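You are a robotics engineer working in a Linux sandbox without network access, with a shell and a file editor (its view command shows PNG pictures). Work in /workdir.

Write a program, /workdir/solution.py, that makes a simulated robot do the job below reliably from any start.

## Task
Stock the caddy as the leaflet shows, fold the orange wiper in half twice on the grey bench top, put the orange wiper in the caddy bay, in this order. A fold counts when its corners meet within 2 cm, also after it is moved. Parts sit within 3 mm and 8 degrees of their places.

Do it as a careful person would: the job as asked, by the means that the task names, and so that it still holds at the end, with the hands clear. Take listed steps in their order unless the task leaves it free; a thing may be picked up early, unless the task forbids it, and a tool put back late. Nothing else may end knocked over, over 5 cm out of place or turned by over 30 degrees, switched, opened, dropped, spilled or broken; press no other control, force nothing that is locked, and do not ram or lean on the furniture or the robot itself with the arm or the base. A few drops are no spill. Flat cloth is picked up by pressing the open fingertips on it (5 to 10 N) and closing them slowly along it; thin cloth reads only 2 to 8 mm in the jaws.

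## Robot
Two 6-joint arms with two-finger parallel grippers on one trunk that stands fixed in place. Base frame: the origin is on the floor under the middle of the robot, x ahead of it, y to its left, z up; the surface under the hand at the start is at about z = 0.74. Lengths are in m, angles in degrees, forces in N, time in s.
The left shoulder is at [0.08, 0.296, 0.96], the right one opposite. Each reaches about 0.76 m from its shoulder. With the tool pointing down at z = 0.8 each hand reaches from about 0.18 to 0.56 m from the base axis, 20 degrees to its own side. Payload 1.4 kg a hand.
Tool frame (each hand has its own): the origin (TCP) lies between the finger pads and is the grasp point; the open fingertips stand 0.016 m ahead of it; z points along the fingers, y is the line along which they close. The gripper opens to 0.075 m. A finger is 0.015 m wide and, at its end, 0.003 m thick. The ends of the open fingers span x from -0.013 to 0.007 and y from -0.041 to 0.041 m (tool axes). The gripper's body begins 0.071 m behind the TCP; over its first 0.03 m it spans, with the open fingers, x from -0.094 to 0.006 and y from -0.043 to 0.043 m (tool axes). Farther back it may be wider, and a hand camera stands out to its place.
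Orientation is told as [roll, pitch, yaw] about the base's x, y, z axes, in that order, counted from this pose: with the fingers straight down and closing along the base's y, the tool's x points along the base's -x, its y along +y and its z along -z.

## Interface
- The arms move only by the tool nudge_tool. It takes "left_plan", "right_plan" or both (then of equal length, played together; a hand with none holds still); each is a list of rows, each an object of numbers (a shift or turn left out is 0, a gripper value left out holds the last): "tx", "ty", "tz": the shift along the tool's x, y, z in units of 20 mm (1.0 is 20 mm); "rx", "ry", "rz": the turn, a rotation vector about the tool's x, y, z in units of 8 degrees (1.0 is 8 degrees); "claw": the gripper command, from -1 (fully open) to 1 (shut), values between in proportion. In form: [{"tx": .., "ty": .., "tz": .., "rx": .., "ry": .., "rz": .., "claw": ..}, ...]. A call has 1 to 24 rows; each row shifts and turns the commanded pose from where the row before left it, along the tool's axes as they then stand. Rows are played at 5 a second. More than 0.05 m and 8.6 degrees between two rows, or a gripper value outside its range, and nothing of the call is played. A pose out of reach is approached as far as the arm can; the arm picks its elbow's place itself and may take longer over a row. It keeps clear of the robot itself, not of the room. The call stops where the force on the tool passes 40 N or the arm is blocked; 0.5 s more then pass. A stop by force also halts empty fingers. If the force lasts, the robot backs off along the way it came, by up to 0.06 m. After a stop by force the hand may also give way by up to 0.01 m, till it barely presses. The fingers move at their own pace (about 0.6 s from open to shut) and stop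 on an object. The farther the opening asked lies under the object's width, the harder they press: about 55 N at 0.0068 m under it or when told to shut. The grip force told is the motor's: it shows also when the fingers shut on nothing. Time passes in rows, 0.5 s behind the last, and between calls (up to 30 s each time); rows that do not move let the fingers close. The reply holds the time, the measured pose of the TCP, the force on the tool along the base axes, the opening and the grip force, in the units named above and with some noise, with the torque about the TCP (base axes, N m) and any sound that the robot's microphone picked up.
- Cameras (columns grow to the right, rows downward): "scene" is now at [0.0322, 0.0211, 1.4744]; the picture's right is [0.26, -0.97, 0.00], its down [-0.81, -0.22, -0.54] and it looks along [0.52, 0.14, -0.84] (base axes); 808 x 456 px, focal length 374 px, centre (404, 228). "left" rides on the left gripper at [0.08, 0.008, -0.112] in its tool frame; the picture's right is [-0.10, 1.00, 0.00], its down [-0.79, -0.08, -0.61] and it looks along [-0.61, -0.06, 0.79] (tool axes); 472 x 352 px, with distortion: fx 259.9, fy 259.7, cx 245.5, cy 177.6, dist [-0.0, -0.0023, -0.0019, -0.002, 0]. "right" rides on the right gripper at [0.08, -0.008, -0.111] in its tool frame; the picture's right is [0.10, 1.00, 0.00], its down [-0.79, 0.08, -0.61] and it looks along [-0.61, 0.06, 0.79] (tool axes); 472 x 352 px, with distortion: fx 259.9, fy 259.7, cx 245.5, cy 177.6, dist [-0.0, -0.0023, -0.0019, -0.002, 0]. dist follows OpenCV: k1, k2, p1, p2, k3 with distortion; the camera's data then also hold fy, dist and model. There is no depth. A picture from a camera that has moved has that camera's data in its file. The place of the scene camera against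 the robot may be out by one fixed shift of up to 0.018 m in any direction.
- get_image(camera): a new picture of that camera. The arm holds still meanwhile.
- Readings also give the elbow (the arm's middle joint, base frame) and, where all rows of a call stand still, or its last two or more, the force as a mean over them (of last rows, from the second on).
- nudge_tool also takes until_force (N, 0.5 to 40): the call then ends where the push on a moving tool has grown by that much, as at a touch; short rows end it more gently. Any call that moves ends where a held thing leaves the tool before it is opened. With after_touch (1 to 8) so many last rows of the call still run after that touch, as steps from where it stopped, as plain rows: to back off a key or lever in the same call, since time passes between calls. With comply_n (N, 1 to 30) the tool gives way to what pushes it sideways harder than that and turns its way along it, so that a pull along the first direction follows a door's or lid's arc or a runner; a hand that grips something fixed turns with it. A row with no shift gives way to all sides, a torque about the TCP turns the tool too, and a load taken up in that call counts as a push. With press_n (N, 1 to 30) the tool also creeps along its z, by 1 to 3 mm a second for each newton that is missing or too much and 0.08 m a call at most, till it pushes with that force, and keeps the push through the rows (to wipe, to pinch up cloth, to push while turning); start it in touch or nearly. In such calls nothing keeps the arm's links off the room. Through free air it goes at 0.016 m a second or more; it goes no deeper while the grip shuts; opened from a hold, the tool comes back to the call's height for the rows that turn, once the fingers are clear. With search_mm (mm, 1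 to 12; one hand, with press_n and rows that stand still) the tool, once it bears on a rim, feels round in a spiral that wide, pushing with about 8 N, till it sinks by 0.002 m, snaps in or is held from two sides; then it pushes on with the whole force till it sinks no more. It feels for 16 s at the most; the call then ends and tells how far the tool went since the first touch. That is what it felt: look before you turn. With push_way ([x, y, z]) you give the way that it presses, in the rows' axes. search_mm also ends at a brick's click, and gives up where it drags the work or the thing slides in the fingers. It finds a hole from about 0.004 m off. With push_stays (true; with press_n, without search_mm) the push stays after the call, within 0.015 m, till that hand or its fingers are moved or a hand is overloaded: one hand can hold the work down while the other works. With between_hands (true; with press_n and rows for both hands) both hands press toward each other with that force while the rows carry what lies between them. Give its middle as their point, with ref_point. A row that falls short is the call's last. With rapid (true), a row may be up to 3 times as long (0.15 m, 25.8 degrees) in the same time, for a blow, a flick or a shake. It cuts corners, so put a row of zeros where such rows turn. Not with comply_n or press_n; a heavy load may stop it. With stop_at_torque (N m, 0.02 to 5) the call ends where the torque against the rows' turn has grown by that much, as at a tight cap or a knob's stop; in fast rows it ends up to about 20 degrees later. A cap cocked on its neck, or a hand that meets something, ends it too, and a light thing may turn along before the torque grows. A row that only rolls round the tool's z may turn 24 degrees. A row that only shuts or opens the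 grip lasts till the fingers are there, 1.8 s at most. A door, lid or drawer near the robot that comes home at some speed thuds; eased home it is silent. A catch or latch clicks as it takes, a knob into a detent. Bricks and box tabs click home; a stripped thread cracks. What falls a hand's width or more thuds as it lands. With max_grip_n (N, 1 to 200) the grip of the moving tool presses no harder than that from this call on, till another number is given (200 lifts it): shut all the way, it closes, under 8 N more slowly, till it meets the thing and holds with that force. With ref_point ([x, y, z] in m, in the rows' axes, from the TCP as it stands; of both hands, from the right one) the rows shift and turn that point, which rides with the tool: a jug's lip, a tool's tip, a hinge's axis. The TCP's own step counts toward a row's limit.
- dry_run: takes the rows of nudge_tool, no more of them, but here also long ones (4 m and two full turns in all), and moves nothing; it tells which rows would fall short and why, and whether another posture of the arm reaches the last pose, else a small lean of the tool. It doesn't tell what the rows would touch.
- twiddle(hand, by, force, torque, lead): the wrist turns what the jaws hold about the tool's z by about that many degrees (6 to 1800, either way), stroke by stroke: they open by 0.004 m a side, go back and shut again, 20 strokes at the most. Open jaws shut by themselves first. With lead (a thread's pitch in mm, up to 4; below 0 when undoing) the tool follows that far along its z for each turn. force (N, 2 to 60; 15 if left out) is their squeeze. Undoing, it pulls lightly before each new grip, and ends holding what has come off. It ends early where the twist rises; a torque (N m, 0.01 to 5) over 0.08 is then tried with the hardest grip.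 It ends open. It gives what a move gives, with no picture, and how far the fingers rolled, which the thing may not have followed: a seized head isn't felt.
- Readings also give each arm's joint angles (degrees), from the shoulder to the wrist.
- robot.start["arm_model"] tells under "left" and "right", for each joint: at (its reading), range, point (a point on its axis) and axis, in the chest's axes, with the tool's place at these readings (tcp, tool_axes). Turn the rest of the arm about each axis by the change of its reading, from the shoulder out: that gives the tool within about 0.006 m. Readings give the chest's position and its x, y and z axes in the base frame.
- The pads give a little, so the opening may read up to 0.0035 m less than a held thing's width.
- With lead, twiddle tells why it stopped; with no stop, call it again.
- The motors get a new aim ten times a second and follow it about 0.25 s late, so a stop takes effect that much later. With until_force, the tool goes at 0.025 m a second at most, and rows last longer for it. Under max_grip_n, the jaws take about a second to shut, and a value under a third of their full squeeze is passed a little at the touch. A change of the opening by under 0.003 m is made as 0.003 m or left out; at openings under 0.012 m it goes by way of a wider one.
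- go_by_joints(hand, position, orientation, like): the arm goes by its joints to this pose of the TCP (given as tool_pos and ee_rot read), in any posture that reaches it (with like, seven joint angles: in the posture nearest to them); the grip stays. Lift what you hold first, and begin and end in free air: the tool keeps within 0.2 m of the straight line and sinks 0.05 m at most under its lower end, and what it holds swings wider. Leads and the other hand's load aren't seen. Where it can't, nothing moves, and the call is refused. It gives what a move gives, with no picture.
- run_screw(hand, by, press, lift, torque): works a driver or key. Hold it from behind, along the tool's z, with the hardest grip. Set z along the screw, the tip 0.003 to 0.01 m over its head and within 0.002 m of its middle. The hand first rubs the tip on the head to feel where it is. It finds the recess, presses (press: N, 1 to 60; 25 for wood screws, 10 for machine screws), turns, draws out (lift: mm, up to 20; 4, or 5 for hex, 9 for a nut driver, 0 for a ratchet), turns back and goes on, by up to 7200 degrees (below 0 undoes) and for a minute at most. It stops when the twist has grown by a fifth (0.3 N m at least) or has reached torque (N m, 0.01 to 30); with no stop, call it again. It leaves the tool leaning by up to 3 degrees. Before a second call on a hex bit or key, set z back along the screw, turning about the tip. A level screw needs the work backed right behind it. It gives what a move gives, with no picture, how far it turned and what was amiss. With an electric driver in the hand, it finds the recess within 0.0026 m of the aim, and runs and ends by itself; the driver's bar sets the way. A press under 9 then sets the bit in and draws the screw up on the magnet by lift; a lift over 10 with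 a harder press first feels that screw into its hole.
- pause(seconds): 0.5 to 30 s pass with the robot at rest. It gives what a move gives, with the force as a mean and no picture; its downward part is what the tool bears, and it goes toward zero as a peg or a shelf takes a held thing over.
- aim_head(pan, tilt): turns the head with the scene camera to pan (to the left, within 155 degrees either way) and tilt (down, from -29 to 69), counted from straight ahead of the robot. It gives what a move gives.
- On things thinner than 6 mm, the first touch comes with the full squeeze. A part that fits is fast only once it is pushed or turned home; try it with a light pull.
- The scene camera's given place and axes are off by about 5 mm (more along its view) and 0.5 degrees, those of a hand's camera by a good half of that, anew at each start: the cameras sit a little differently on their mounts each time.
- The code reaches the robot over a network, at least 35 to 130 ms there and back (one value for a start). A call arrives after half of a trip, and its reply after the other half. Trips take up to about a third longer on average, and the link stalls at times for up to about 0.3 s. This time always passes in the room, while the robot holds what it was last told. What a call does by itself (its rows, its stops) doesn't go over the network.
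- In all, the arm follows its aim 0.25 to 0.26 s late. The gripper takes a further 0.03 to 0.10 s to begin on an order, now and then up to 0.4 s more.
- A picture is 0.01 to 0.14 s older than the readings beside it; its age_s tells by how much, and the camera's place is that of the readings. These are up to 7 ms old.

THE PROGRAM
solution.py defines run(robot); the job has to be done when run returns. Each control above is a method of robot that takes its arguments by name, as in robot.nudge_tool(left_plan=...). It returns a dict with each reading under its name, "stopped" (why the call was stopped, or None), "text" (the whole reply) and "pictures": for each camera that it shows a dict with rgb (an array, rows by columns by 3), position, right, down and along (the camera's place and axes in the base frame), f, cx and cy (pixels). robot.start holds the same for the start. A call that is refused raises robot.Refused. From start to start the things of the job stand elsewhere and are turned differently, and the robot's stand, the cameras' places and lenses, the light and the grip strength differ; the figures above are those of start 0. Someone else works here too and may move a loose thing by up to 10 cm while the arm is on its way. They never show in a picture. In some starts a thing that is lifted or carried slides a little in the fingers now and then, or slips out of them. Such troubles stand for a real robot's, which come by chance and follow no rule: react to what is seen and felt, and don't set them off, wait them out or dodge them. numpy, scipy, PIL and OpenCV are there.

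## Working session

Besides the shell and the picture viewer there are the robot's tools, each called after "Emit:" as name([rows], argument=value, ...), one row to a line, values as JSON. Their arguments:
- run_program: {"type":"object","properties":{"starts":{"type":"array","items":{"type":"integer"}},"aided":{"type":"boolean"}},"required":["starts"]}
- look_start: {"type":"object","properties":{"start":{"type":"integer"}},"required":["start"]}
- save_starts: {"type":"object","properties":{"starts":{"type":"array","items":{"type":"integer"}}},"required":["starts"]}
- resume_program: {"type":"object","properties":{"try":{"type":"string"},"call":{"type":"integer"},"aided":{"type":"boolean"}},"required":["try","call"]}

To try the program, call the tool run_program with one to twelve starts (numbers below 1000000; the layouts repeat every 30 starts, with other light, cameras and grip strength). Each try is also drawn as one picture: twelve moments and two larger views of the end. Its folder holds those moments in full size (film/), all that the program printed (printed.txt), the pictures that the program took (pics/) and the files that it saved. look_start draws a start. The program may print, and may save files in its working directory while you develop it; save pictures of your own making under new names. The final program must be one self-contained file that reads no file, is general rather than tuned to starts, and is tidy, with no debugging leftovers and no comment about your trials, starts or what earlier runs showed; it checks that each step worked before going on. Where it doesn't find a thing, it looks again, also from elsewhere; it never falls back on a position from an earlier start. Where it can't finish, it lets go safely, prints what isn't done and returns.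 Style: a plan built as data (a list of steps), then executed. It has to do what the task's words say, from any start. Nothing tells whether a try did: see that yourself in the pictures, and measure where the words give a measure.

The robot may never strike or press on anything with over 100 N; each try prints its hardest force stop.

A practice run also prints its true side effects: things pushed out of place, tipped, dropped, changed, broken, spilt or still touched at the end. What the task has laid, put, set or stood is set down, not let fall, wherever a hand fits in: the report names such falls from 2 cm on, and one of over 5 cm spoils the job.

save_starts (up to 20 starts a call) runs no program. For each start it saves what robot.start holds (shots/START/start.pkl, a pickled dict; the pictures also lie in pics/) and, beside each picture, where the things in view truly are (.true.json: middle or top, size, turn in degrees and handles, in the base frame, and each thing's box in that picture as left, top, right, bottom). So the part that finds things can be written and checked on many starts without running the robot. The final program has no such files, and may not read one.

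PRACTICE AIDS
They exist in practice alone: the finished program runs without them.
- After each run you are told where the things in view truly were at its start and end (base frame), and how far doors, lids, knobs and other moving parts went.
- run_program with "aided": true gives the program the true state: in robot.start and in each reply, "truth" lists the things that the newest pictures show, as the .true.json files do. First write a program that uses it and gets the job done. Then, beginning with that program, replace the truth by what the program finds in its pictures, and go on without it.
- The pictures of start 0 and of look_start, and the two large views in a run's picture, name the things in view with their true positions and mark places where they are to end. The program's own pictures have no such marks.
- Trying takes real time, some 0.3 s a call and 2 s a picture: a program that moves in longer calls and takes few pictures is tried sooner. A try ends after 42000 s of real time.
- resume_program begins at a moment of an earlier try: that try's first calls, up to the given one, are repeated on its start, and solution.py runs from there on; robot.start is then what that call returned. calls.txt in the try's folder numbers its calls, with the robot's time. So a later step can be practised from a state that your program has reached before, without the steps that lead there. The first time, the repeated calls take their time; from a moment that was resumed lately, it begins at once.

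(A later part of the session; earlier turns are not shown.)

```bash
cd /workdir/dev; python3 - <<'E'
from mv import *
fs=sorted(glob.glob('../runs/009_start3/v*.pkl'))[1:]+sorted(glob.glob('../runs/009_start0/v*.pkl'))[1:]
mont([vimg(f) for f in fs],'../view/v.png',4,1)
E
cat ../runs/009_start3/log.txt;  cat ../runs/009_start0/log.txt; grep -v "None \[\]" ../runs/009_start3/moves.txt
```

```text
[3s c3 t4.1] wiper  [[0.59, -0.255, 0.742], [0.586, -0.328, 0.741], [0.635, -0.234, 0.741], [0.569, -0.128, 0.741]] 0.22 0.808 sides [0.129 0.073 0.106 0.126]
[36s c10 t18.0] wiper hang [[0.482, -0.097, 0.846], [0.499, -0.124, 0.982], [0.567, -0.044, 1.0], [0.465, -0.013, 0.928]] 0.15 1.099 sides [0.119 0.14  0.106 0.129]
[77s c16 t31.1] wiper laid [[0.421, -0.215, 0.744], [0.529, -0.443, 0.741], [0.551, -0.327, 0.741], [0.544, -0.264, 0.741]] 0.34 0.797 sides [0.132 0.252 0.118 0.064]
[87s c20 t38.5] touch [ 0.4375 -0.2331  0.7407] [0.4 0.8 1.1]
[114s c21 t47.3] pinched [ 0.4367 -0.2338  0.7392] [-1.31  0.31  7.18] 0.0012
[120s c23 t49.0] lifted 0.0012
[139s c26 t55.0] wiper hang [[0.532, -0.537, 1.167], [0.462, -0.547, 0.906], [0.516, -0.494, 0.761], [0.561, -0.573, 0.876]] 0.12 1.168 sides [0.295 0.27  0.163 0.146]
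[163s c32 t68.0] wiper laid [[0.527, -0.063, 0.746], [0.48, -0.293, 0.754], [0.482, -0.463, 0.741], [0.519, -0.293, 0.741]] 0.52 0.763 sides [0.23  0.235 0.171 0.174]
[171s c37 t76.9] touch [ 0.4865 -0.438   0.7413] [-0.5 -0.6  0.4]
[186s c38 t81.7] pinched [ 0.4892 -0.4381  0.7385] [-1.47 -0.03  5.51] 0.0024
[193s c40 t83.6] lifted 0.0024
[209s c43 t89.0] wiper hang [[0.551, -0.475, 0.789], [0.517, -0.56, 0.911], [0.526, -0.533, 1.183], [0.538, -0.523, 0.92]] 0.12 1.184 sides [0.14  0.153 0.274 0.263]
[236s c49 t102.3] wiper laid [[0.47, -0.417, 0.741], [0.562, -0.306, 0.741], [0.528, -0.048, 0.753], [0.527, -0.273, 0.741]] 0.46 0.767 sides [0.155 0.144 0.26  0.225]
[3s c3 t4.2] wiper  [[0.472, -0.213, 0.741], [0.473, -0.312, 0.747], [0.525, -0.199, 0.753], [0.42, -0.129, 0.741]] 0.18 0.809 sides [0.099 0.099 0.124 0.127]
[24s c10 t16.7] wiper hang [[0.528, -0.1, 0.741], [0.565, -0.108, 0.868], [0.588, -0.106, 1.062], [0.492, -0.103, 0.831]] 0.11 1.096 sides [0.097 0.132 0.195 0.25 ]
[58s c16 t29.6] wiper laid [[0.534, -0.131, 0.741], [0.621, -0.317, 0.753], [0.563, -0.452, 0.741], [0.491, -0.249, 0.743]] 0.35 0.786 sides [0.126 0.206 0.148 0.216]
[64s c21 t38.9] touch [ 0.54   -0.154   0.7374] [ 0.2 -0.4  1.2]
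[66s c22 t42.2] pinched [ 0.5398 -0.1469  0.7349] [-1.61 -0.19  4.44] 0.0
[68s c24 t43.9] lifted 0.0
[72s c27 t50.1] wiper hang [[0.534, -0.131, 0.741], [0.621, -0.317, 0.753], [0.563, -0.452, 0.741], [0.491, -0.249, 0.743]] 0.35 0.786 sides [0.126 0.206 0.148 0.216]
[81s c33 t63.3] wiper laid [[0.534, -0.131, 0.741], [0.621, -0.317, 0.753], [0.563, -0.452, 0.741], [0.491, -0.249, 0.743]] 0.35 0.786 sides [0.126 0.206 0.148 0.216]
[87s c38 t72.4] touch [ 0.5618 -0.4287  0.7352] [-0.1  0.2 -0.1]
[89s c39 t75.6] pinched [ 0.5661 -0.4233  0.7328] [-2.24  1.02  4.27] 0.0
[91s c41 t77.3] lifted 0.0
[95s c44 t82.7] wiper hang [[0.534, -0.131, 0.741], [0.621, -0.317, 0.753], [0.563, -0.452, 0.741], [0.491, -0.249, 0.743]] 0.35 0.786 sides [0.126 0.206 0.148 0.216]
[104s c50 t96.0] wiper laid [[0.534, -0.131, 0.741], [0.621, -0.317, 0.753], [0.563, -0.452, 0.741], [0.491, -0.249, 0.743]] 0.35 0.786 sides [0.126 0.206 0.148 0.216]
c20 t38.5 right at [ 0.4375 -0.233   0.7567] lag [ -4.2   0.1 -19.4] 0.9 F [0.4 0.8 1.1] open 0.04 {'until_force': 4} stopped in row 7 (right hand): the force on the tool changed by as much as was asked; the commanded pose now lies on the row's line, as far along as the tool got ["stopped in row 7 (right hand): the force on the tool changed by as much as was asked; the commanded pose now lies on the row's line, as far along as the tool got"]
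c37 t76.9 right at [ 0.4865 -0.438   0.7573] lag [ -9.6  -4.5 -24.7] 2.1 F [-0.5 -0.6  0.4] open 0.04 {'until_force': 4} stopped in row 9 (right hand): the force on the tool changed by as much as was asked; the commanded pose now lies on the row's line, as far along as the tool got ["stopped in row 9 (right hand): the force on the tool changed by as much as was asked; the commanded pose now lies on the row's line, as far along as the tool got"]
```

View /workdir/view/v.png

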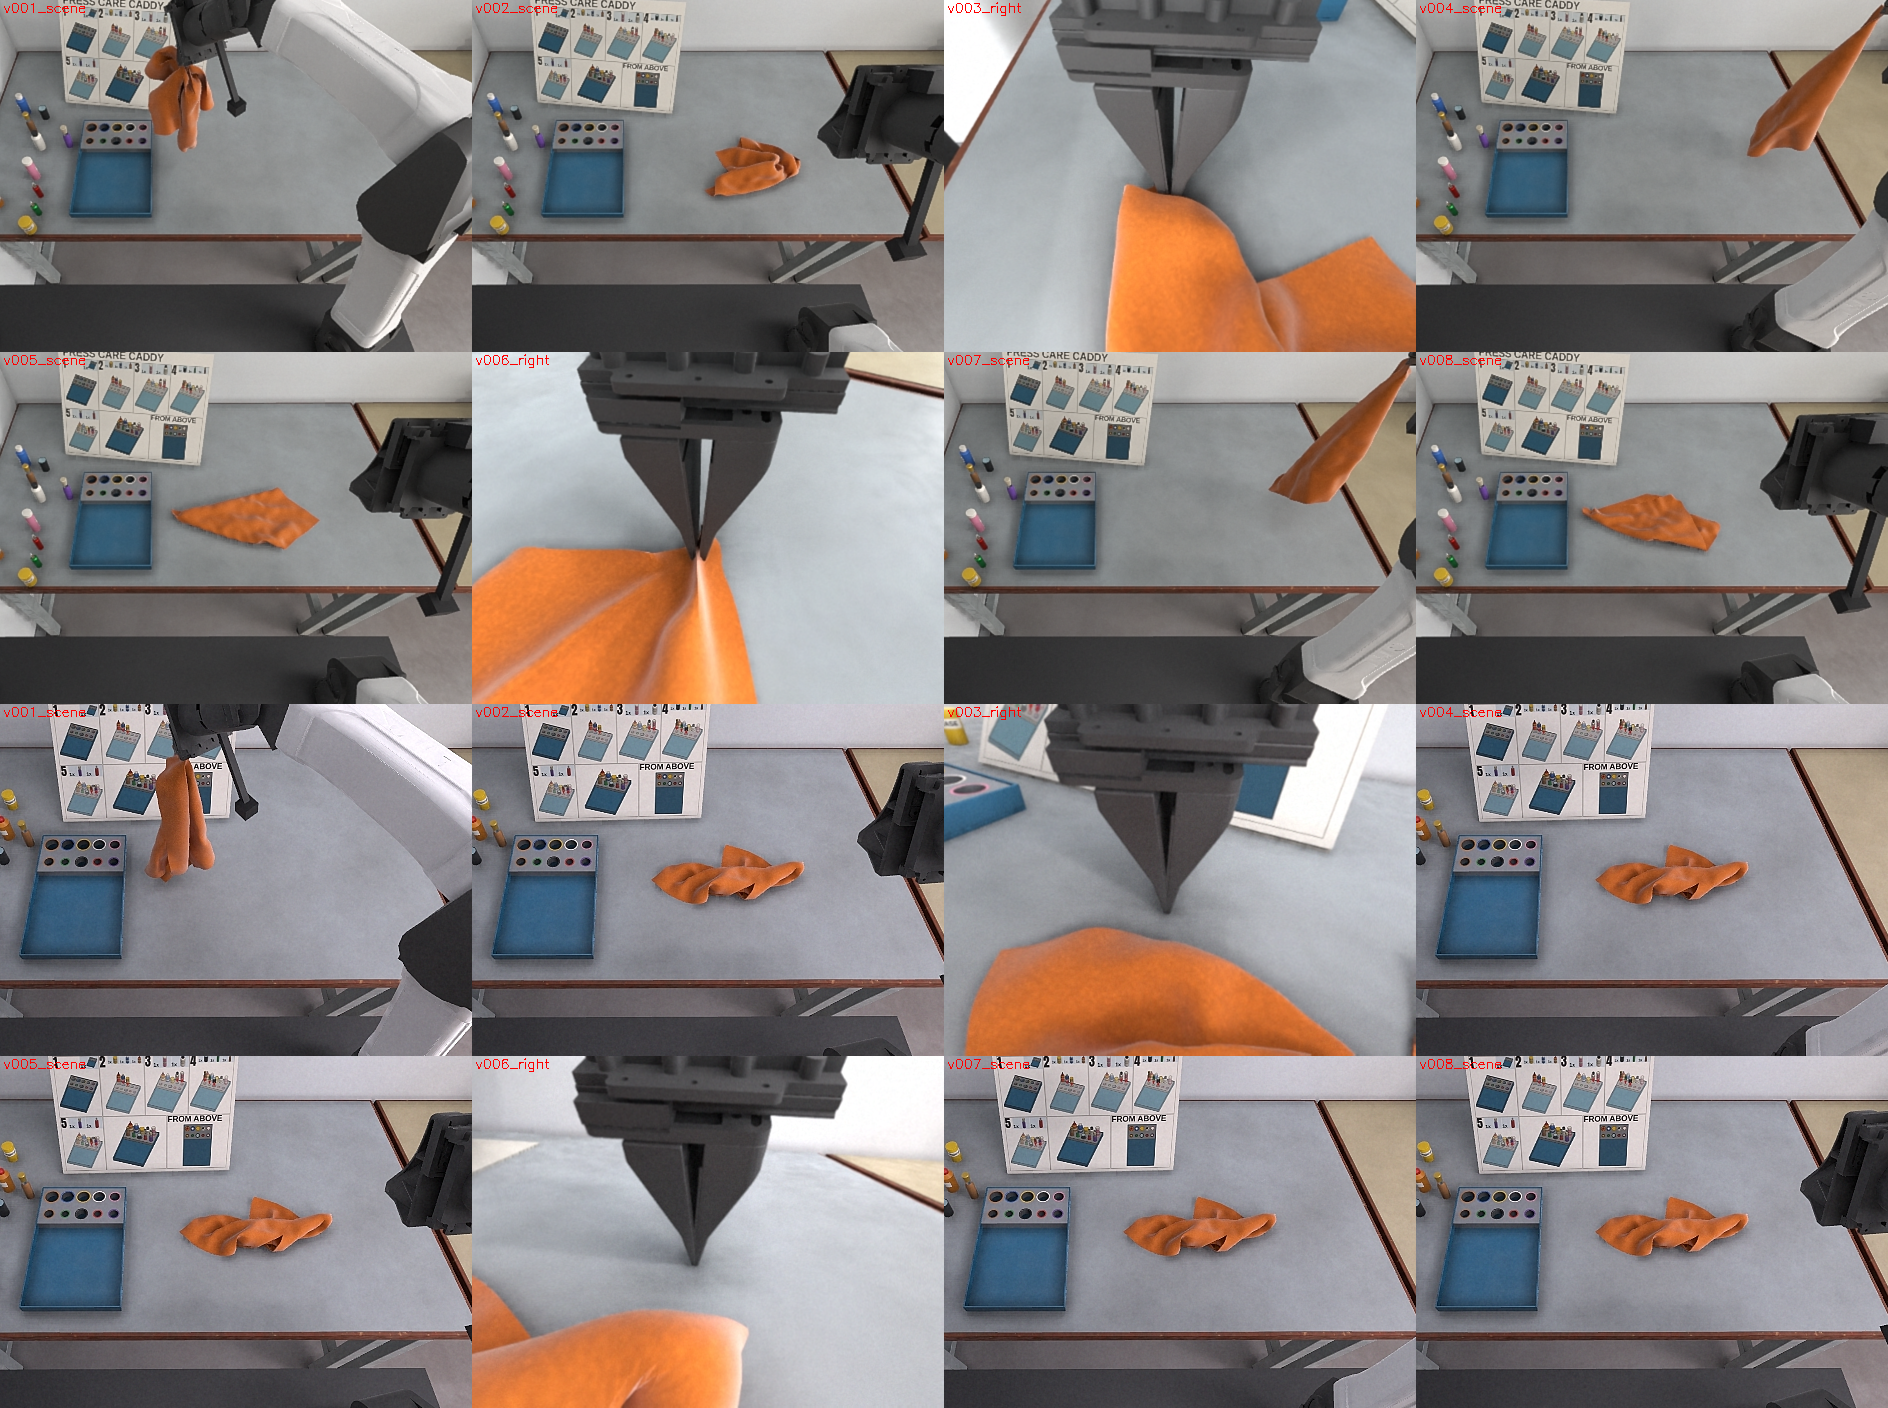

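```bash
cd /workdir/dev; head -2 ../runs/008_start0/log.txt; python3 - <<'E'
from tu import *
for r in ['008_start0','009_start0']:
    c=runcal(r); print(c['caddy'],c['sig'],six_of(c['scene']))
v=load_view('../runs/009_start0/v000_scene.pkl'); print(v.truth['care caddy'])
v=load_view('../runs/008_start0/v000_scene.pkl'); print(find_caddy(v))
E
python3 mv.py 008_start0 1 14 5 0.8
```

```text
[33s c33 t40.9] cal 0.6632677563406418 [0.4472 0.1598] {'left': array([-0.3471, -0.2268,  0.1503,  0.9731, -0.0277, -5.6342, -0.0225,  4.5477, -1.66  ,  1.7694,  0.2179, -0.1424,  0.0307, -0.0415]), 'right': array([ 1.6618,  0.3412, -0.568 , -0.5907,  2.9576, -1.7173, -0.1553,  3.9108,  0.0581,  1.3539, -0.336 , -0.1594, -0.2215, -0.2908])}
[34s c34 t40.9] wiper [[0.425, -0.152, 0.741], [0.429, -0.251, 0.747], [0.478, -0.137, 0.753], [0.371, -0.069, 0.741]] 0.18 0.809
[[ 0.9999 -0.0117  0.      0.4472]
 [ 0.0117  0.9999  0.      0.1598]
 [ 0.      0.      1.      0.    ]
 [ 0.      0.      0.      1.    ]] (259.9, 245.5, 259.9, 245.5) [ 0.0075  0.0031 -0.0035 -0.0047  0.0023  0.0026]
[[ 0.9996  0.0266  0.      0.5031]
 [-0.0266  0.9996  0.      0.0933]
 [ 0.      0.      1.      0.    ]
 [ 0.      0.      0.      1.    ]] (259.9, 245.5, 259.9, 245.5) [ 0.0078  0.0086  0.0009 -0.0078  0.0075  0.0192]
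{'name': 'care caddy', 'centre': [0.448, 0.155, 0.752], 'size': [0.2, 0.3, 0.024], 'yaw': -90.0, 'tilt': 0, 'foot_top_z': [0.74, 0.764]}
[[ 0.9998 -0.0186  0.      0.4556]
 [ 0.0186  0.9998  0.      0.1691]
 [ 0.      0.      1.      0.    ]
 [ 0.      0.      0.      1.    ]]
```

```bash
cd /workdir/dev; python3 - <<'E'
import re
s=open('dbg.py').read()
s=s.replace("return tuple(np.round([p['left']['f'],p['left']['cx'],p['right']['f'],p['right']['cx']],1).tolist())","return tuple(np.round(np.r_[p['scene']['position'],robot.start['head pan, tilt']],3).tolist())")
open('dbg.py','w').write(s)
E
rm -f calcache.pkl ../runs/00[89]*/s*_cal.pkl
sed -i 's/values\[:3\] \* \[0.012, 0.012, 1.0\]/values[:3] * [0.012, 0.012, 0.5]/' src/30_deck.py
python3 - <<'E'
import json,pickle,numpy as np
out=[]
for n in range(30):
    t=json.load(open(f'../shots/{n}/pics/000_scene.true.json')); t={x['name']:x for x in t}
    d=pickle.load(open(f'../shots/{n}/start.pkl','rb'))
    c=t['care caddy']['centre'] if 'care caddy' in t else np.array(t['grey bench top']['top'])-[.15,-.215,0]
    w=t.get('orange wiper',{}).get('centre',[0,0,0])
    print(n,np.round(c[:2],3),'wiper',np.round(np.array(w[:2])-c[:2],2),np.round(d['pictures']['scene']['position'],4),d['head pan, tilt'])
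E
```

```text
Traceback (most recent call last):
  File "<stdin>", line 4, in <module>
TypeError: string indices must be integers, not 'str'
```

```bash
cd /workdir/dev; python3 - <<'E'
import json,pickle,numpy as np
out=[]
for n in range(30):
    t=json.load(open(f'../shots/{n}/pics/000_scene.true.json'))['things']; t={x['name']:x for x in t}
    d=pickle.load(open(f'../shots/{n}/start.pkl','rb'))
    c=t['care caddy']['centre'] if 'care caddy' in t else np.array(t['grey bench top']['top'])-[.15,-.215,0]
    w=t.get('orange wiper',{}).get('centre',[0,0,0])
    print(n,np.round(c[:2],3),'wiper',np.round(np.array(w[:2])-c[:2],2),np.round(d['pictures']['scene']['position'],4),d['head pan, tilt'])
E
```

```text
0 [0.448 0.155] wiper [-0.02 -0.31] [0.0322 0.0211 1.4744] [15.1, 57.5]
1 [0.398 0.105] wiper [ 0.08 -0.33] [0.0151 0.0282 1.4625] [24.8, 66.6]
2 [0.448 0.055] wiper [ 0.1  -0.29] [ 0.0425 -0.0139  1.484 ] [-8.9, 51.1]
3 [0.498 0.105] wiper [ 0.1  -0.33] [0.0366 0.007  1.4763] [4.9, 56.1]
4 [0.448 0.105] wiper [ 0.03 -0.36] [0.0299 0.0015 1.4696] [1.2, 61.0]
5 [0.448 0.205] wiper [ 0.09 -0.25] [0.0338 0.0021 1.4732] [1.5, 58.3]
6 [0.498 0.155] wiper [ 0.1  -0.26] [0.0325 0.0137 1.4729] [9.9, 58.5]
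7 [0.448 0.205] wiper [ 0.   -0.34] [ 3.6500e-02 -3.0000e-04  1.4759e+00] [-0.2, 56.4]
8 [0.498 0.105] wiper [ 0.07 -0.25] [0.0458 0.0041 1.487 ] [2.5, 49.1]
9 [0.448 0.055] wiper [ 0.02 -0.31] [0.0324 0.02   1.4743] [14.3, 57.5]
10 [0.498 0.055] wiper [ 0.05 -0.29] [0.0364 0.0148 1.4771] [10.2, 55.6]
11 [0.448 0.105] wiper [ 0.1  -0.34] [0.0336 0.0149 1.4744] [10.6, 57.5]
12 [0.448 0.105] wiper [-0.01 -0.28] [0.0326 0.0156 1.4735] [11.3, 58.1]
13 [0.448 0.105] wiper [ 0.05 -0.35] [0.0337 0.0114 1.4739] [8.2, 57.9]
14 [0.448 0.055] wiper [-0.01 -0.29] [0.0413 0.0234 1.485 ] [15.0, 50.4]
15 [0.448 0.055] wiper [ 0.09 -0.38] [0.0258 0.0178 1.4679] [13.9, 62.3]
16 [0.448 0.055] wiper [ 0.12 -0.33] [ 0.0286 -0.0036  1.4685] [-2.8, 61.8]
17 [0.498 0.055] wiper [ 0.02 -0.3 ] [0.0382 0.0242 1.4816] [16.0, 52.6]
18 [0.498 0.105] wiper [-0.01 -0.28] [0.0339 0.0166 1.475 ] [11.8, 57.1]
19 [0.398 0.105] wiper [ 0.1 -0.3] [0.0275 0.0249 1.4709] [18.7, 59.9]
20 [0.448 0.155] wiper [ 0.03 -0.26] [0.0256 0.0237 1.4691] [18.3, 61.3]
21 [0.448 0.105] wiper [ 0.04 -0.32] [0.0418 0.0098 1.4824] [6.4, 52.1]
22 [0.398 0.055] wiper [ 0.06 -0.33] [0.0293 0.015  1.4704] [11.3, 60.4]
23 [0.498 0.055] wiper [ 0.04 -0.32] [0.0342 0.0126 1.4745] [8.9, 57.4]
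24 [0.498 0.055] wiper [ 0.05 -0.38] [ 0.0332 -0.0101  1.4732] [-7.2, 58.4]
25 [0.348 0.055] wiper [ 0.03 -0.25] [0.0248 0.02   1.4675] [15.8, 62.6]
26 [0.398 0.105] wiper [ 0.11 -0.31] [0.0289 0.0226 1.4716] [16.8, 59.5]
27 [0.498 0.055] wiper [ 0.11 -0.3 ] [0.0396 0.013  1.4804] [8.6, 53.3]
28 [0.448 0.055] wiper [ 0.01 -0.28] [0.0424 0.0189 1.485 ] [12.0, 50.4]
29 [0.498 0.155] wiper [ 0.03 -0.25] [0.0369 0.0176 1.4783] [12.0, 54.8]
```

```bash
cd /workdir/dev
python3 - <<'E'
from tu import *
ims=[]
for n in (0,1,5,12,17,22,25,28):
    d=pickle.load(open(f'../shots/{n}/start.pkl','rb')); v=View(d['pictures']['scene']); b=bench_colour(v)
    rgb=v.rgb/b; s=rgb[...,0]-rgb[...,2]; t=tint(rgb*128)
    import json
    box=[x for x in json.load(open(f'../shots/{n}/pics/000_scene.true.json'))['things'] if 'wiper' in x['name']]
    if not box: continue
    l,tp,r,bo=box[0]['box']; m=s[tp:bo,l:r]>0.4
    print(n,b,np.percentile(rgb[tp:bo,l:r][m]*128,[10,50,90],axis=0).round().tolist(),np.percentile(s[tp:bo,l:r][m],[10,50,90]).round(2))
    ims.append(cv2.applyColorMap(np.clip(s*200,0,255).astype('uint8'),cv2.COLORMAP_JET)[100:400,250:808])
mont(ims[:6],'../view/v.png',3,1)
E
```

```text
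0 [124.125  123.8467 131.5757] [[130.0, 68.0, 30.0], [179.0, 97.0, 48.0], [218.0, 127.0, 91.0]] [0.63 1.04 1.2 ]
1 [92.0825 94.9419 99.0913] [[123.0, 58.0, 25.0], [177.0, 94.0, 49.0], [231.0, 133.0, 99.0]] [0.6  0.98 1.25]
5 [140.5977 141.4062 138.918 ] [[119.0, 71.0, 49.0], [134.0, 83.0, 62.0], [200.0, 137.0, 107.0]] [0.44 0.56 0.64]
12 [ 91.9736  97.1406 103.1562] [[104.0, 50.0, 21.0], [171.0, 90.0, 47.0], [244.0, 152.0, 111.0]] [0.56 0.89 1.21]
17 [53.875  51.8477 51.2617] [[185.0, 91.0, 37.0], [345.0, 185.0, 92.0], [444.0, 286.0, 215.0]] [0.92 1.76 2.35]
22 [95.4688 96.334  97.25  ] [[130.0, 62.0, 26.0], [192.0, 106.0, 61.0], [253.0, 150.0, 112.0]] [0.62 1.   1.39]
25 [91.4688 95.3242 97.896 ] [[109.0, 55.0, 25.0], [179.0, 97.0, 51.0], [229.0, 136.0, 101.0]] [0.55 0.9  1.24]
28 [61.3594 62.6484 65.8438] [[129.0, 59.0, 21.0], [223.0, 114.0, 56.0], [313.0, 196.0, 140.0]] [0.66 1.22 1.68]
```

View /workdir/view/v.png

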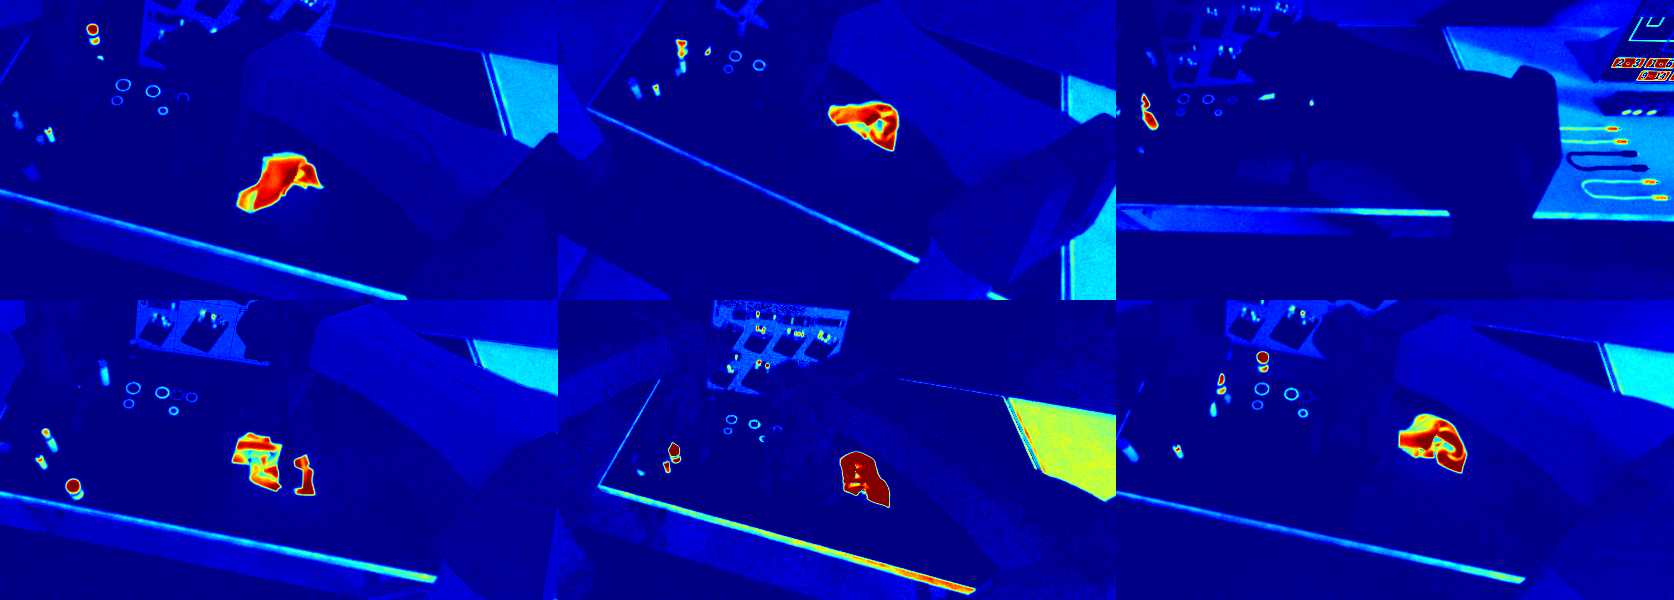

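```bash
cd /workdir/dev; cat > src/60_wiper.py <<'E'
# ---------------------------------------------------------------- seeing the wiper

WIPER_Z = BENCH_Z + 0.002
WIPER_CHART = Chart((0.10, -0.85), (0.90, 0.40), 0.001)
FINGER_END = np.array([0.0, 0.0, 0.016])


def wiper_cover(view):
    """For each pixel the share that the wiper takes up; None if no large orange patch is seen."""
    red, green, blue = np.moveaxis(view.smooth + 5, -1, 0)
    orange = (red > 2.1 * blue) & (red > 1.45 * green) & (green > 1.25 * blue)
    core = largest_patch(ndimage.binary_opening(orange, np.ones((5, 5))))
    if core.sum() < 250:
        return None
    warm = view.rgb[..., 0] - view.rgb[..., 2]
    usual = blurred(warm * core, 4) / np.maximum(blurred(core, 4), 1e-6)
    usual = np.where(ndimage.binary_dilation(core, iterations=12), usual, np.inf)
    return np.where(core, 1, np.clip(warm / np.maximum(usual, 0.5 * np.median(warm[core])), 0, 1)).astype(np.float32)


class Outline:
    """The wiper's outline as if it all lay at one height, counter-clockwise from above."""

    def __init__(self, view, z=WIPER_Z):
        cover = wiper_cover(view)
        if cover is None:
            raise Trouble("the wiper is not seen")
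        pixels = view.project(WIPER_CHART.points(z))
        mask = (view.sample(pixels, blurred(cover, 0.5)) > 0.5) & view.inside(pixels, 0)
        self.mask = ndimage.binary_fill_holes(largest_patch(mask))
        if not self.mask.any():
            raise Trouble("the wiper is not on the bench")
        border = cv2.findContours(self.mask.astype(np.uint8), cv2.RETR_EXTERNAL, cv2.CHAIN_APPROX_NONE)[0][0]
        places = WIPER_CHART.place(border[:, 0, ::-1])
        self.points = np.c_[places, np.full(len(places), z)]
        self.area = self.mask.sum() * WIPER_CHART.cell**2
        self.middle = at_height(WIPER_CHART.place(np.argwhere(self.mask).mean(0)), z)

    def farthest(self, heading):
        return self.points[(self.points @ level(heading)).argmax()]

    def thickest(self):
        depth = ndimage.distance_transform_edt(self.mask)
        return at_height(WIPER_CHART.place(np.unravel_index(depth.argmax(), depth.shape)), self.middle[2])

    def inward(self, point, within=0.035):
        """The heading from a point of the outline into the cloth around it."""
        offsets = WIPER_CHART.place(np.argwhere(self.mask)) - point[:2]
        return heading_of(offsets[np.linalg.norm(offsets, axis=1) < within].mean(0))


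# ---------------------------------------------------------------- handling the wiper


def holding(hand, tip, heading, least_lean=0):
    """A pose with the fingertips at a point, leaning away from the shoulder no more than it must."""
    radial = heading_of(tip - arm_root(hand))
    twist = np.clip(wrapped(heading - radial), -100, 100)
    axes = tool_axes(radial, np.arange(least_lean, 101, 2.0)) @ Rotation.from_euler("z", -twist, degrees=True).as_matrix()
    points = tip - axes @ FINGER_END
    fits = in_reach(hand, points, axes, spare=0.015)
    best = fits.argmax() if fits.any() else solve_arm(hand, points, axes)[1].argmax()
    return pose_of(points[best], axes[best])


def tip_of(pose):
    """The lowest point between the fingertips."""
    return carry(pose, FINGER_END + [np.clip(-0.1 * pose[2, 0], 0, 0.007), 0, 0])


def pinching(hand, point, closing, after=None):
    """A pose with both fingertips at a point of the bench, closing about along a heading."""
    headings, leans = (grid.ravel() for grid in np.meshgrid(np.arange(-180, 180, 5.0), np.arange(0, 51, 5.0)))
    axes = tool_axes(headings, leans)
    points = point - axes @ FINGER_END - axes[:, :, 0] * np.minimum(leans / 600, 0.007)[:, None]
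    fits = in_reach(hand, points, axes, spare=0.015, room=8) & in_reach(hand, points + 0.04 * UP, axes, spare=0.005)
    if not fits.any():
        raise Trouble(f"the {hand} hand does not reach the wiper")
    askew = np.abs(wrapped(2 * (headings + 90 - closing))) / 2
    after = heading_of(point - arm_root(hand)) if after is None else after
    best = np.where(fits, askew + 0.8 * leans + 0.2 * np.abs(wrapped(headings - after)), np.inf).argmin()
    return pose_of(points[best], axes[best])


def pinch(rig, poses, opening=0.036, force=6):
    """Press the fingertips on the cloth and close them along it."""
    rig.swing({hand: shifted(pose, 0.05 * UP) for hand, pose in poses.items()}, opening=opening)
    for hand, pose in poses.items():
        rig.move(hand, shifted(pose, 0.012 * UP), step=0.02)
        rig.settle(hand, shifted(pose, 0.012 * UP), within=0.002, tries=2)
        rig.look(hand)  #dbg
        arm = rig.arms[hand]
        rig.push(hand, -0.03 * UP, step=0.005, until_force=3)
        dbg('touch', tip_of(arm.pose) - tip_of(pose), arm.force)  #dbg
        rig.squeeze(hand, np.r_[opening, opening, np.linspace(opening, 0, 8)], force)
        dbg('pinched', tip_of(arm.pose) - tip_of(pose), arm.force, arm.opening)  #dbg
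        rig.move(hand, shifted(pose, 0.025 * UP), step=0.015)
        rig.look(hand)  #dbg
    return all(rig.arms[hand].opening > 0.0005 for hand in poses)


def carry_wiper(rig, tracks, headings, step=0.025, rest=0):
    """Lead fingertips along equally long lists of points."""
    ways = {hand: [holding(hand, point, heading) for point, heading in
                   zip(track, np.broadcast_to(headings[hand], len(track)))] for hand, track in tracks.items()}
    return rig.move_together(ways, step=step, rest=rest)


def let_go(rig, hands, opening=0.03):
    rig.play({hand: [rig.arms[hand].command] for hand in hands}, opening=opening, rest=2)
    rig.move_together({hand: [shifted(rig.arms[hand].pose, 0.06 * UP)] for hand in hands}, step=0.02)


def tips(rig, hands):
    return {hand: tip_of(rig.arms[hand].pose) for hand in hands}


def lay_out(rig, ends, heading, length, headings):
    """Let the wiper hang free, then draw it along a heading onto the bench till the hands are at their ends."""
    starts = tips(rig, ends)
    back = -level(heading) * length
    tops = {hand: at_height(end + back, BENCH_Z + length + 0.02) for hand, end in ends.items()}
    shares = np.linspace(0, 1, 7)[1:, None]
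    rise = {hand: starts[hand] + (tops[hand] - starts[hand]) * np.c_[shares**2, shares**2, shares] for hand in ends}
    turning = {hand: np.linspace(tool_heading(rig.arms[hand].pose), headings[hand], 7)[1:] for hand in ends}
    carry_wiper(rig, rise, turning, step=0.035, rest=4)
    rig.look('scene'); W('hang')  #dbg
    shares = np.linspace(0, 1, 9)[1:, None]
    carry_wiper(rig, {hand: tops[hand] + (at_height(end, BENCH_Z + 0.012) - tops[hand]) * shares
                      for hand, end in ends.items()}, headings)


def tool_heading(pose):
    """The heading that the tool would have if it were stood upright by the shortest way."""
    x, z = pose[:3, 0], pose[:3, 2]
    return heading_of(-(x + x[2] / (1 - z[2]) * (z - UP)))


E
python3 - <<'E'
s=open('src/10_arm.py').read()
s=s.replace('''    def swing(self, goals''','''    def squeeze(self, hand, openings, force):
        """Close the fingers through these openings while they press straight down."""
        arm = self.arms[hand]
        rows = {f"{hand}_plan": [{"claw": claw_for(opening)} for opening in openings]}
        reply = self.take(self.robot.nudge_tool(**rows, press_n=force, push_way=(-arm.read[2, :3]).tolist()))
        dbg_move(self, hand, reply, {})  #dbg
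        arm.command = arm.read

    def swing(self, goals''')
open('src/10_arm.py','w').write(s)
E
cat >> dbg.py <<'E'
def W(tag=''):
    if 'orange wiper' not in _D.truth: return
    w=_D.truth['orange wiper']; c=mine(w['own_corners']); dbg('wiper',tag,np.round(c,3).tolist(),w['lies_open'],w['top_z'],'sides',np.round(np.linalg.norm(c-np.roll(c,1,0),axis=1),3)); return c
E
cat > c3.py <<'E'
def see(rig,z=WIPER_Z):
    rig.swing({h:park_pose(h) for h in SIDE}); o=Outline(rig.look('scene'),z); W('seen area %.3f'%(o.area/0.09)); return o
def corner_pinch(hand,o,p,inset=0.022,after=None):
    hd=o.inward(p); return pinching(hand,at_height(p+level(hd)*inset,WIPER_Z),hd,after)
def run(robot):
    rig,caddy=dev_setup(robot); cx,cy=caddy[:2,3]
    spot=np.array([max(cx-0.13,0.27),cy-0.15,BENCH_Z])
    o=see(rig,BENCH_Z+0.025); c=o.thickest()
    P=pinching('right',at_height(c,BENCH_Z+0.015),heading_of(c-arm_root('right'))+90); rig.swing({'right':shifted(P,UP*0.08)},opening=0.06)
    rig.move('right',P,step=0.02); rig.set_jaws('right',0.0); rig.move('right',shifted(P,UP*0.05),step=0.02)
    lay_out(rig,{'right':spot},102,0.40,{'right':20}); let_go(rig,['right'])
    o=see(rig); p=o.farthest(-78)
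    pinch(rig,{'right':corner_pinch('right',o,p)})
    lay_out(rig,{'right':spot},102,0.41,{'right':10}); let_go(rig,['right'])
    for k in range(3):
        o=see(rig)
        if o.area>0.085: break
        a=o.farthest(135); off=o.points-a; far=np.linalg.norm(off,axis=1)>0.25
        hd=heading_of(off[far]).max(); e=o.farthest(hd+65); L=np.linalg.norm(e-a); dbg('apex',a,'end',e,L,hd)
        pinch(rig,{'left':corner_pinch('left',o,a,after=-90),'right':corner_pinch('right',o,e,after=60)})
        t=tips(rig,SIDE); span=np.linalg.norm(t['left']-t['right']); dbg('span',span)
        near=at_height(spot-[0.03,0,0],BENCH_Z)
        lay_out(rig,{'left':near,'right':near-[0,span,0]},180,0.28,{'left':-90,'right':80}); let_go(rig,SIDE)
    see(rig)
E
python3 build.py c3.py; python3 - <<'E'
from tu import *
for h,l,t in [(10,30,50),(-40,60,-80),(20,0,30)]:
    P=pose_of([0,0,0],tool_axes(h,l)@Rotation.from_euler('z',-t,degrees=True).as_matrix()); print(tool_heading(P),h+t)
for f in ['009_start3/v005_scene.pkl','009_start0/v002_scene.pkl']:
    v=load_view('../runs/'+f); t=time.time(); o=Outline(v); print(time.time()-t,o.area,o.middle,o.farthest(90),o.farthest(-90),o.inward(o.farthest(90)),v.truth['orange wiper']['own_corners'], cv2.contourArea(o.points[:,:2].astype('float32'),True))
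E
```

```text
59.99999999999999 60
-119.99999999999999 -120
49.99999999999999 50
0.1356489658355713 0.044036 [ 0.4964 -0.2851  0.742 ] [ 0.525 -0.064  0.742] [ 0.483 -0.462  0.742] -124.83553374523365 [[0.526, -0.051, 0.746], [0.485, -0.282, 0.754], [0.492, -0.452, 0.741], [0.524, -0.281, 0.741]] 0.04361350100764416
0.0920865535736084 0.029514 [ 0.477  -0.2435  0.742 ] [ 0.473 -0.073  0.742] [ 0.5   -0.427  0.742] -96.51326375408868 [[0.485, -0.068, 0.741], [0.577, -0.252, 0.753], [0.522, -0.389, 0.741], [0.445, -0.187, 0.743]] 0.02911950065198554
```

Emit:
run_program(starts=[0,10,25], aided=true)

```text
start 0: the program crashed; ended at 98 s after 62 calls; force stops 0; side effects: none; picture: runs/010_start0/film.png
truly, at the start (base frame, m): spirit bottle middle [0.304, 0.44, 0.778], turned 89.0 degrees; grease pot middle [0.709, 0.355, 0.764], turned -65.0 degrees; polish bottle middle [0.298, 0.344, 0.774], turned 88.0 degrees; swab tube middle [0.407, 0.429, 0.78], turned 78.0 degrees; brass brush middle [0.587, 0.288, 0.781], turned -69.0 degrees; go gauge middle [0.465, 0.403, 0.773], turned -94.0 degrees; loupe middle [0.537, 0.34, 0.761], turned -34.0 degrees; no-go gauge middle [0.393, 0.343, 0.773], turned -64.0 degrees; bristle brush middle [0.352, 0.333, 0.781], turned -68.0 degrees; orange wiper middle [0.424, -0.151, 0.764], its own corners [[0.425, -0.152, 0.741], [0.429, -0.251, 0.747], [0.478, -0.137, 0.753], [0.371, -0.069, 0.741]], 18% lying open; grey bench top top [0.598, -0.06, 0.74], turned -90.0 degrees; caddy bay top [0.398, 0.155, 0.744], turned -90.0 degrees; care caddy middle [0.448, 0.155, 0.752], turned -90.0 degrees
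truly, at the end (base frame, m): oil bottle middle [0.612, 0.344, 0.784], turned -157.0 degrees; spirit bottle middle [0.304, 0.44, 0.778], turned 89.0 degrees; grease pot middle [0.709, 0.355, 0.764], turned -65.0 degrees; polish bottle middle [0.298, 0.344, 0.774], turned 88.0 degrees; swab tube middle [0.407, 0.429, 0.78], turned 78.0 degrees; brass brush middle [0.587, 0.288, 0.781], turned -69.0 degrees; go gauge middle [0.465, 0.403, 0.773], turned -94.0 degrees; loupe middle [0.537, 0.34, 0.761], turned -34.0 degrees; no-go gauge middle [0.393, 0.343, 0.773], turned -64.0 degrees; bristle brush middle [0.352, 0.333, 0.781], turned -68.0 degrees; orange wiper middle [0.346, -0.022, 0.753], its own corners [[0.371, -0.049, 0.741], [0.374, -0.144, 0.745], [0.389, -0.028, 0.77], [0.32, -0.039, 0.741]], 24% lying open; grey bench top top [0.598, -0.06, 0.74], turned -90.0 degrees; caddy bay top [0.398, 0.155, 0.744], turned -90.0 degrees
Traceback (most recent call last):
  File "solution.py", line 1284, in run
    _run(Rec(robot))
    ~~~~^^^^^^^^^^^^
  File "solution.py", line 1275, in run
    hd=heading_of(off[far]).max(); e=o.farthest(hd+65); L=np.linalg.norm(e-a); dbg('apex',a,'end',e,L,hd)
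ValueError: zero-size array to reduction operation maximum which has no identity

start 10: the program ran to its end; ended at 220 s after 133 calls; force stops 0; side effects: none; picture: runs/010_start10/film.png
truly, at the start (base frame, m): oil bottle middle [0.657, 0.218, 0.784], turned -141.0 degrees; spirit bottle middle [0.432, 0.379, 0.778], turned 60.0 degrees; grease pot middle [0.621, 0.282, 0.764], turned 175.0 degrees; polish bottle middle [0.462, 0.266, 0.774], turned -141.0 degrees; brass brush middle [0.516, 0.292, 0.781], turned -58.0 degrees; go gauge middle [0.35, 0.187, 0.773], turned -100.0 degrees; loupe middle [0.541, 0.198, 0.761], turned 136.0 degrees; no-go gauge middle [0.447, 0.313, 0.773], turned -69.0 degrees; bristle brush middle [0.448, 0.192, 0.781], turned -62.0 degrees; orange wiper middle [0.545, -0.233, 0.762], its own corners [[0.55, -0.249, 0.741], [0.5, -0.331, 0.749], [0.569, -0.22, 0.741], [0.552, -0.126, 0.741]], 21% lying open; grey bench top top [0.648, -0.16, 0.74], turned -90.0 degrees; caddy bay top [0.448, 0.055, 0.744], turned -90.0 degrees; care caddy middle [0.498, 0.055, 0.752], turned -90.0 degrees
truly, at the end (base frame, m): oil bottle middle [0.657, 0.218, 0.784], turned -141.0 degrees; spirit bottle middle [0.432, 0.379, 0.778], turned 60.0 degrees; grease pot middle [0.621, 0.282, 0.764], turned 175.0 degrees; polish bottle middle [0.462, 0.266, 0.774], turned -141.0 degrees; swab tube middle [0.716, 0.376, 0.78], turned 49.0 degrees; brass brush middle [0.516, 0.292, 0.781], turned -58.0 degrees; go gauge middle [0.35, 0.187, 0.773], turned -100.0 degrees; loupe middle [0.541, 0.198, 0.761], turned 136.0 degrees; no-go gauge middle [0.447, 0.313, 0.773], turned -69.0 degrees; bristle brush middle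 [0.448, 0.192, 0.781], turned -62.0 degrees; orange wiper middle [0.441, -0.208, 0.753], its own corners [[0.336, -0.091, 0.741], [0.543, -0.191, 0.755], [0.33, -0.354, 0.748], [0.476, -0.226, 0.741]], 35% lying open; grey bench top top [0.648, -0.16, 0.74], turned -90.0 degrees; caddy bay top [0.448, 0.055, 0.744], turned -90.0 degrees

start 25: the program ran to its end; ended at 193 s after 136 calls; force stops 0; side effects: none; picture: runs/010_start25/film.png
truly, at the start (base frame, m): oil bottle middle [0.507, 0.265, 0.784], turned -85.0 degrees; spirit bottle middle [0.41, 0.229, 0.778], turned -69.0 degrees; grease pot middle [0.462, 0.385, 0.764], turned 4.0 degrees; polish bottle middle [0.58, 0.252, 0.774], turned -128.0 degrees; swab tube middle [0.555, 0.142, 0.78], turned 46.0 degrees; brass brush middle [0.453, 0.217, 0.781], turned -90.0 degrees; go gauge middle [0.301, 0.254, 0.773], turned -85.0 degrees; loupe middle [0.197, 0.29, 0.761], turned 62.0 degrees; no-go gauge middle [0.254, 0.328, 0.773], turned -67.0 degrees; bristle brush middle [0.225, 0.215, 0.781], turned -93.0 degrees; orange wiper middle [0.373, -0.197, 0.763], its own corners [[0.375, -0.222, 0.741], [0.304, -0.263, 0.741], [0.411, -0.177, 0.748], [0.425, -0.092, 0.741]], 23% lying open; grey bench top top [0.498, -0.16, 0.74], turned -90.0 degrees; caddy bay top [0.298, 0.055, 0.744], turned -90.0 degrees; care caddy middle [0.348, 0.055, 0.752], turned -90.0 degrees; leaflet middle [0.707, -0.02, 0.873], turned -88.0 degrees
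truly, at the end (base frame, m): oil bottle middle [0.507, 0.265, 0.784], turned -85.0 degrees; spirit bottle middle [0.41, 0.229, 0.778], turned -69.0 degrees; grease pot middle [0.462, 0.385, 0.764], turned 4.0 degrees; polish bottle middle [0.58, 0.252, 0.774], turned -128.0 degrees; swab tube middle [0.555, 0.142, 0.78], turned 46.0 degrees; brass brush middle [0.453, 0.217, 0.781], turned -90.0 degrees; go gauge middle [0.301, 0.254, 0.773], turned -85.0 degrees; loupe middle [0.197, 0.29, 0.761], turned 62.0 degrees; no-go gauge middle [0.254, 0.328, 0.773], turned -67.0 degrees; bristle brush middle [0.225, 0.215, 0.781], turned -93.0 degrees; orange wiper middle [0.293, -0.266, 0.748], its own corners [[0.303, -0.235, 0.741], [0.225, -0.147, 0.761], [0.323, -0.301, 0.741], [0.341, -0.45, 0.744]], 54% lying open; grey bench top top [0.498, -0.16, 0.74], turned -90.0 degrees; caddy bay top [0.298, 0.055, 0.744], turned -90.0 degrees
```

```bash
cd /workdir/dev; cat > mv.py <<'E'
import sys,pickle,cv2,numpy as np,glob
from mont import mont
def vimg(f,box=None):
    d=pickle.load(open(f,'rb')); im=d['view']['rgb'][...,::-1]
    if d['cam']!='scene': im=cv2.resize(np.ascontiguousarray(im[::-1,::-1]),(308,230),interpolation=cv2.INTER_AREA)
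    else: im=im[130:360,340:648] if box is None else im[box[1]:box[3],box[0]:box[2]]
    im=np.ascontiguousarray(im); cv2.putText(im,f.split('/')[-1][:-4],(3,12),0,0.45,(0,0,255),1); return im
if __name__=='__main__':
    lo,hi=int(sys.argv[2]),int(sys.argv[3]); cols=int(sys.argv[4]); sc=float(sys.argv[5]); ims=[]
    for run in sys.argv[1].split(','):
        fs=[f for f in sorted(glob.glob(f'../runs/{run}/v*.pkl')) if lo<=int(f.split('/')[-1][1:4])<=hi and (len(sys.argv)<7 or sys.argv[6] in f)]
        ims+=[vimg(f) for f in fs]; ims+=[ims[0]*0]*(-len(ims)%cols)
    mont(ims,'../view/v.png',cols,sc)
E
python3 mv.py 010_start10,010_start0 15 44 6 1; cut -c1-170 ../runs/010_start10/log.txt | grep -v cal;  cut -c1-170 ../runs/010_start0/log.txt | grep -v cal
```

```text
[36s c35 t38.8] wiper seen area 0.197 [[0.566, -0.249, 0.741], [0.516, -0.332, 0.749], [0.585, -0.22, 0.741], [0.567, -0.126, 0.741]] 0.21 0.802 sides [0.123 0.096 0.131 
[83s c41 t52.1] wiper hang [[0.468, -0.448, 1.0], [0.434, -0.539, 1.038], [0.569, -0.444, 1.1], [0.508, -0.476, 1.059]] 0.13 1.179 sides [0.077 0.104 0.176 0.08 ]
[122s c46 t63.2] wiper seen area 0.209 [[0.423, -0.196, 0.741], [0.322, -0.217, 0.748], [0.481, -0.121, 0.741], [0.402, -0.161, 0.741]] 0.23 0.794 sides [0.041 0.103 0.18
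[137s c52 t70.5] touch [-0.0013  0.001   0.005 ] [1.5 0.1 0.1]
[148s c53 t73.3] pinched [-0.0021  0.0029  0.0009] [-0.55  0.14  3.69] 0.0018
[172s c57 t79.0] wiper hang [[0.49, -0.544, 1.129], [0.433, -0.578, 0.974], [0.503, -0.492, 0.83], [0.493, -0.484, 0.856]] 0.1 1.154 sides [0.28  0.169 0.182 0.029]
[200s c62 t89.9] wiper seen area 0.281 [[0.44, -0.13, 0.743], [0.469, -0.254, 0.775], [0.481, -0.33, 0.741], [0.447, -0.326, 0.742]] 0.28 0.784 sides [0.196 0.131 0.084 0
[200s c62 t89.9] apex [ 0.365 -0.11   0.742] end [ 0.507 -0.361  0.742] 0.2883834253212206 -58.95829007451139
[217s c68 t99.5] touch [ 0.002  -0.0011  0.0073] [-0.2 -0.1 -0.1]
[245s c69 t107.3] pinched [ 0.0068 -0.0079  0.0049] [-1.08  1.33  5.12] 0.0025
[263s c76 t112.2] touch [-0.0015 -0.0001  0.0016] [-0.8 -0.4  0.9]
[279s c77 t115.7] pinched [-0.0013 -0.0012 -0.0004] [-1.38  0.82  4.87] 0.0018
[284s c79 t116.7] span 0.24074522355108333
[300s c81 t121.1] wiper hang [[0.639, -0.058, 1.006], [0.659, -0.246, 1.045], [0.658, -0.339, 0.914], [0.666, -0.322, 0.935]] 0.24 1.056 sides [0.275 0.193 0.161 0.028]
[328s c86 t132.6] wiper seen area 0.317 [[0.394, -0.047, 0.742], [0.365, -0.245, 0.763], [0.482, -0.325, 0.741], [0.48, -0.312, 0.754]] 0.35 0.786 sides [0.279 0.201 0.14
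[328s c86 t132.6] apex [ 0.34  -0.084  0.742] end [ 0.482 -0.29   0.742] 0.25019992006393604 -55.42071239679451
[338s c91 t139.9] touch [0.0004 0.001  0.0052] [ 0.3 -0.1  0.9]
[366s c92 t147.9] pinched [0.0008 0.0006 0.0037] [-0.67  0.51  5.48] 0.0043
[384s c99 t153.1] touch [-0.0011 -0.0003 -0.0001] [ 0.4 -0.4  0.9]
[415s c100 t160.8] pinched [ 0.001  -0.0007 -0.0011] [-1.09  0.45  6.14] 0.0025
[419s c102 t161.8] span 0.22109348446997093
[436s c104 t165.8] wiper hang [[0.631, -0.058, 0.989], [0.593, -0.161, 0.926], [0.667, -0.237, 0.794], [0.649, -0.327, 1.022]] 0.19 1.048 sides [0.272 0.127 0.169 0.246]
[465s c109 t177.4] wiper seen area 0.380 [[0.399, -0.056, 0.761], [0.358, -0.195, 0.743], [0.525, -0.295, 0.75], [0.377, -0.321, 0.776]] 0.4 0.776 sides [0.266 0.146 0.19
[465s c109 t177.4] apex [ 0.372 -0.07   0.742] end [ 0.554 -0.287  0.742] 0.28321899653801474 -47.587878507405314
[477s c115 t186.0] touch [ 0.0003 -0.0018  0.0056] [0.2 0.1 0.5]
[511s c116 t194.2] pinched [ 0.0063 -0.0099  0.0038] [-1.    0.43  5.71] 0.002
[531s c123 t199.3] touch [-0.0012 -0.0003  0.001 ] [ 0.4 -0.5 -0.4]
[547s c124 t203.1] pinched [ 0.0007  0.0003 -0.0005] [-1.14 -0.02  4.8 ] 0.002
[552s c126 t204.0] span 0.2394760327582234
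[572s c128 t208.2] wiper hang [[0.595, -0.091, 1.012], [0.68, -0.203, 0.806], [0.625, -0.346, 1.039], [0.577, -0.228, 0.81]] 0.21 1.04 sides [0.245 0.249 0.279 0.262]
[601s c133 t219.8] wiper seen area 0.306 [[0.351, -0.092, 0.741], [0.559, -0.191, 0.755], [0.346, -0.355, 0.748], [0.492, -0.227, 0.741]] 0.35 0.782 sides [0.194 0.23  0.
[40s c35 t44.4] wiper seen area 0.158 [[0.429, -0.148, 0.741], [0.434, -0.247, 0.747], [0.482, -0.132, 0.753], [0.374, -0.065, 0.741]] 0.18 0.809 sides [0.099 0.099 0.124
[96s c41 t57.3] wiper hang [[0.438, -0.316, 1.019], [0.465, -0.403, 1.024], [0.458, -0.349, 1.178], [0.418, -0.315, 1.067]] 0.14 1.187 sides [0.052 0.092 0.163 0.123]
[140s c46 t69.0] wiper seen area 0.197 [[0.374, -0.046, 0.741], [0.383, -0.14, 0.741], [0.394, -0.0, 0.754], [0.321, -0.035, 0.741]] 0.2 0.796 sides [0.053 0.094 0.141 0.
[156s c52 t76.5] touch [-0.0007  0.0006  0.0018] [0.2 0.  0.4]
[173s c53 t80.5] pinched [ 0.0016  0.0077 -0.0008] [-0.96 -0.41  5.01] 0.0
[181s c57 t86.4] wiper hang [[0.374, -0.046, 0.741], [0.378, -0.144, 0.745], [0.398, -0.008, 0.756], [0.322, -0.036, 0.741]] 0.21 0.794 sides [0.052 0.098 0.138 0.082]
[206s c62 t98.2] wiper seen area 0.226 [[0.373, -0.045, 0.741], [0.378, -0.14, 0.745], [0.391, -0.024, 0.77], [0.322, -0.036, 0.741]] 0.24 0.784 sides [0.052 0.095 0.12  
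```

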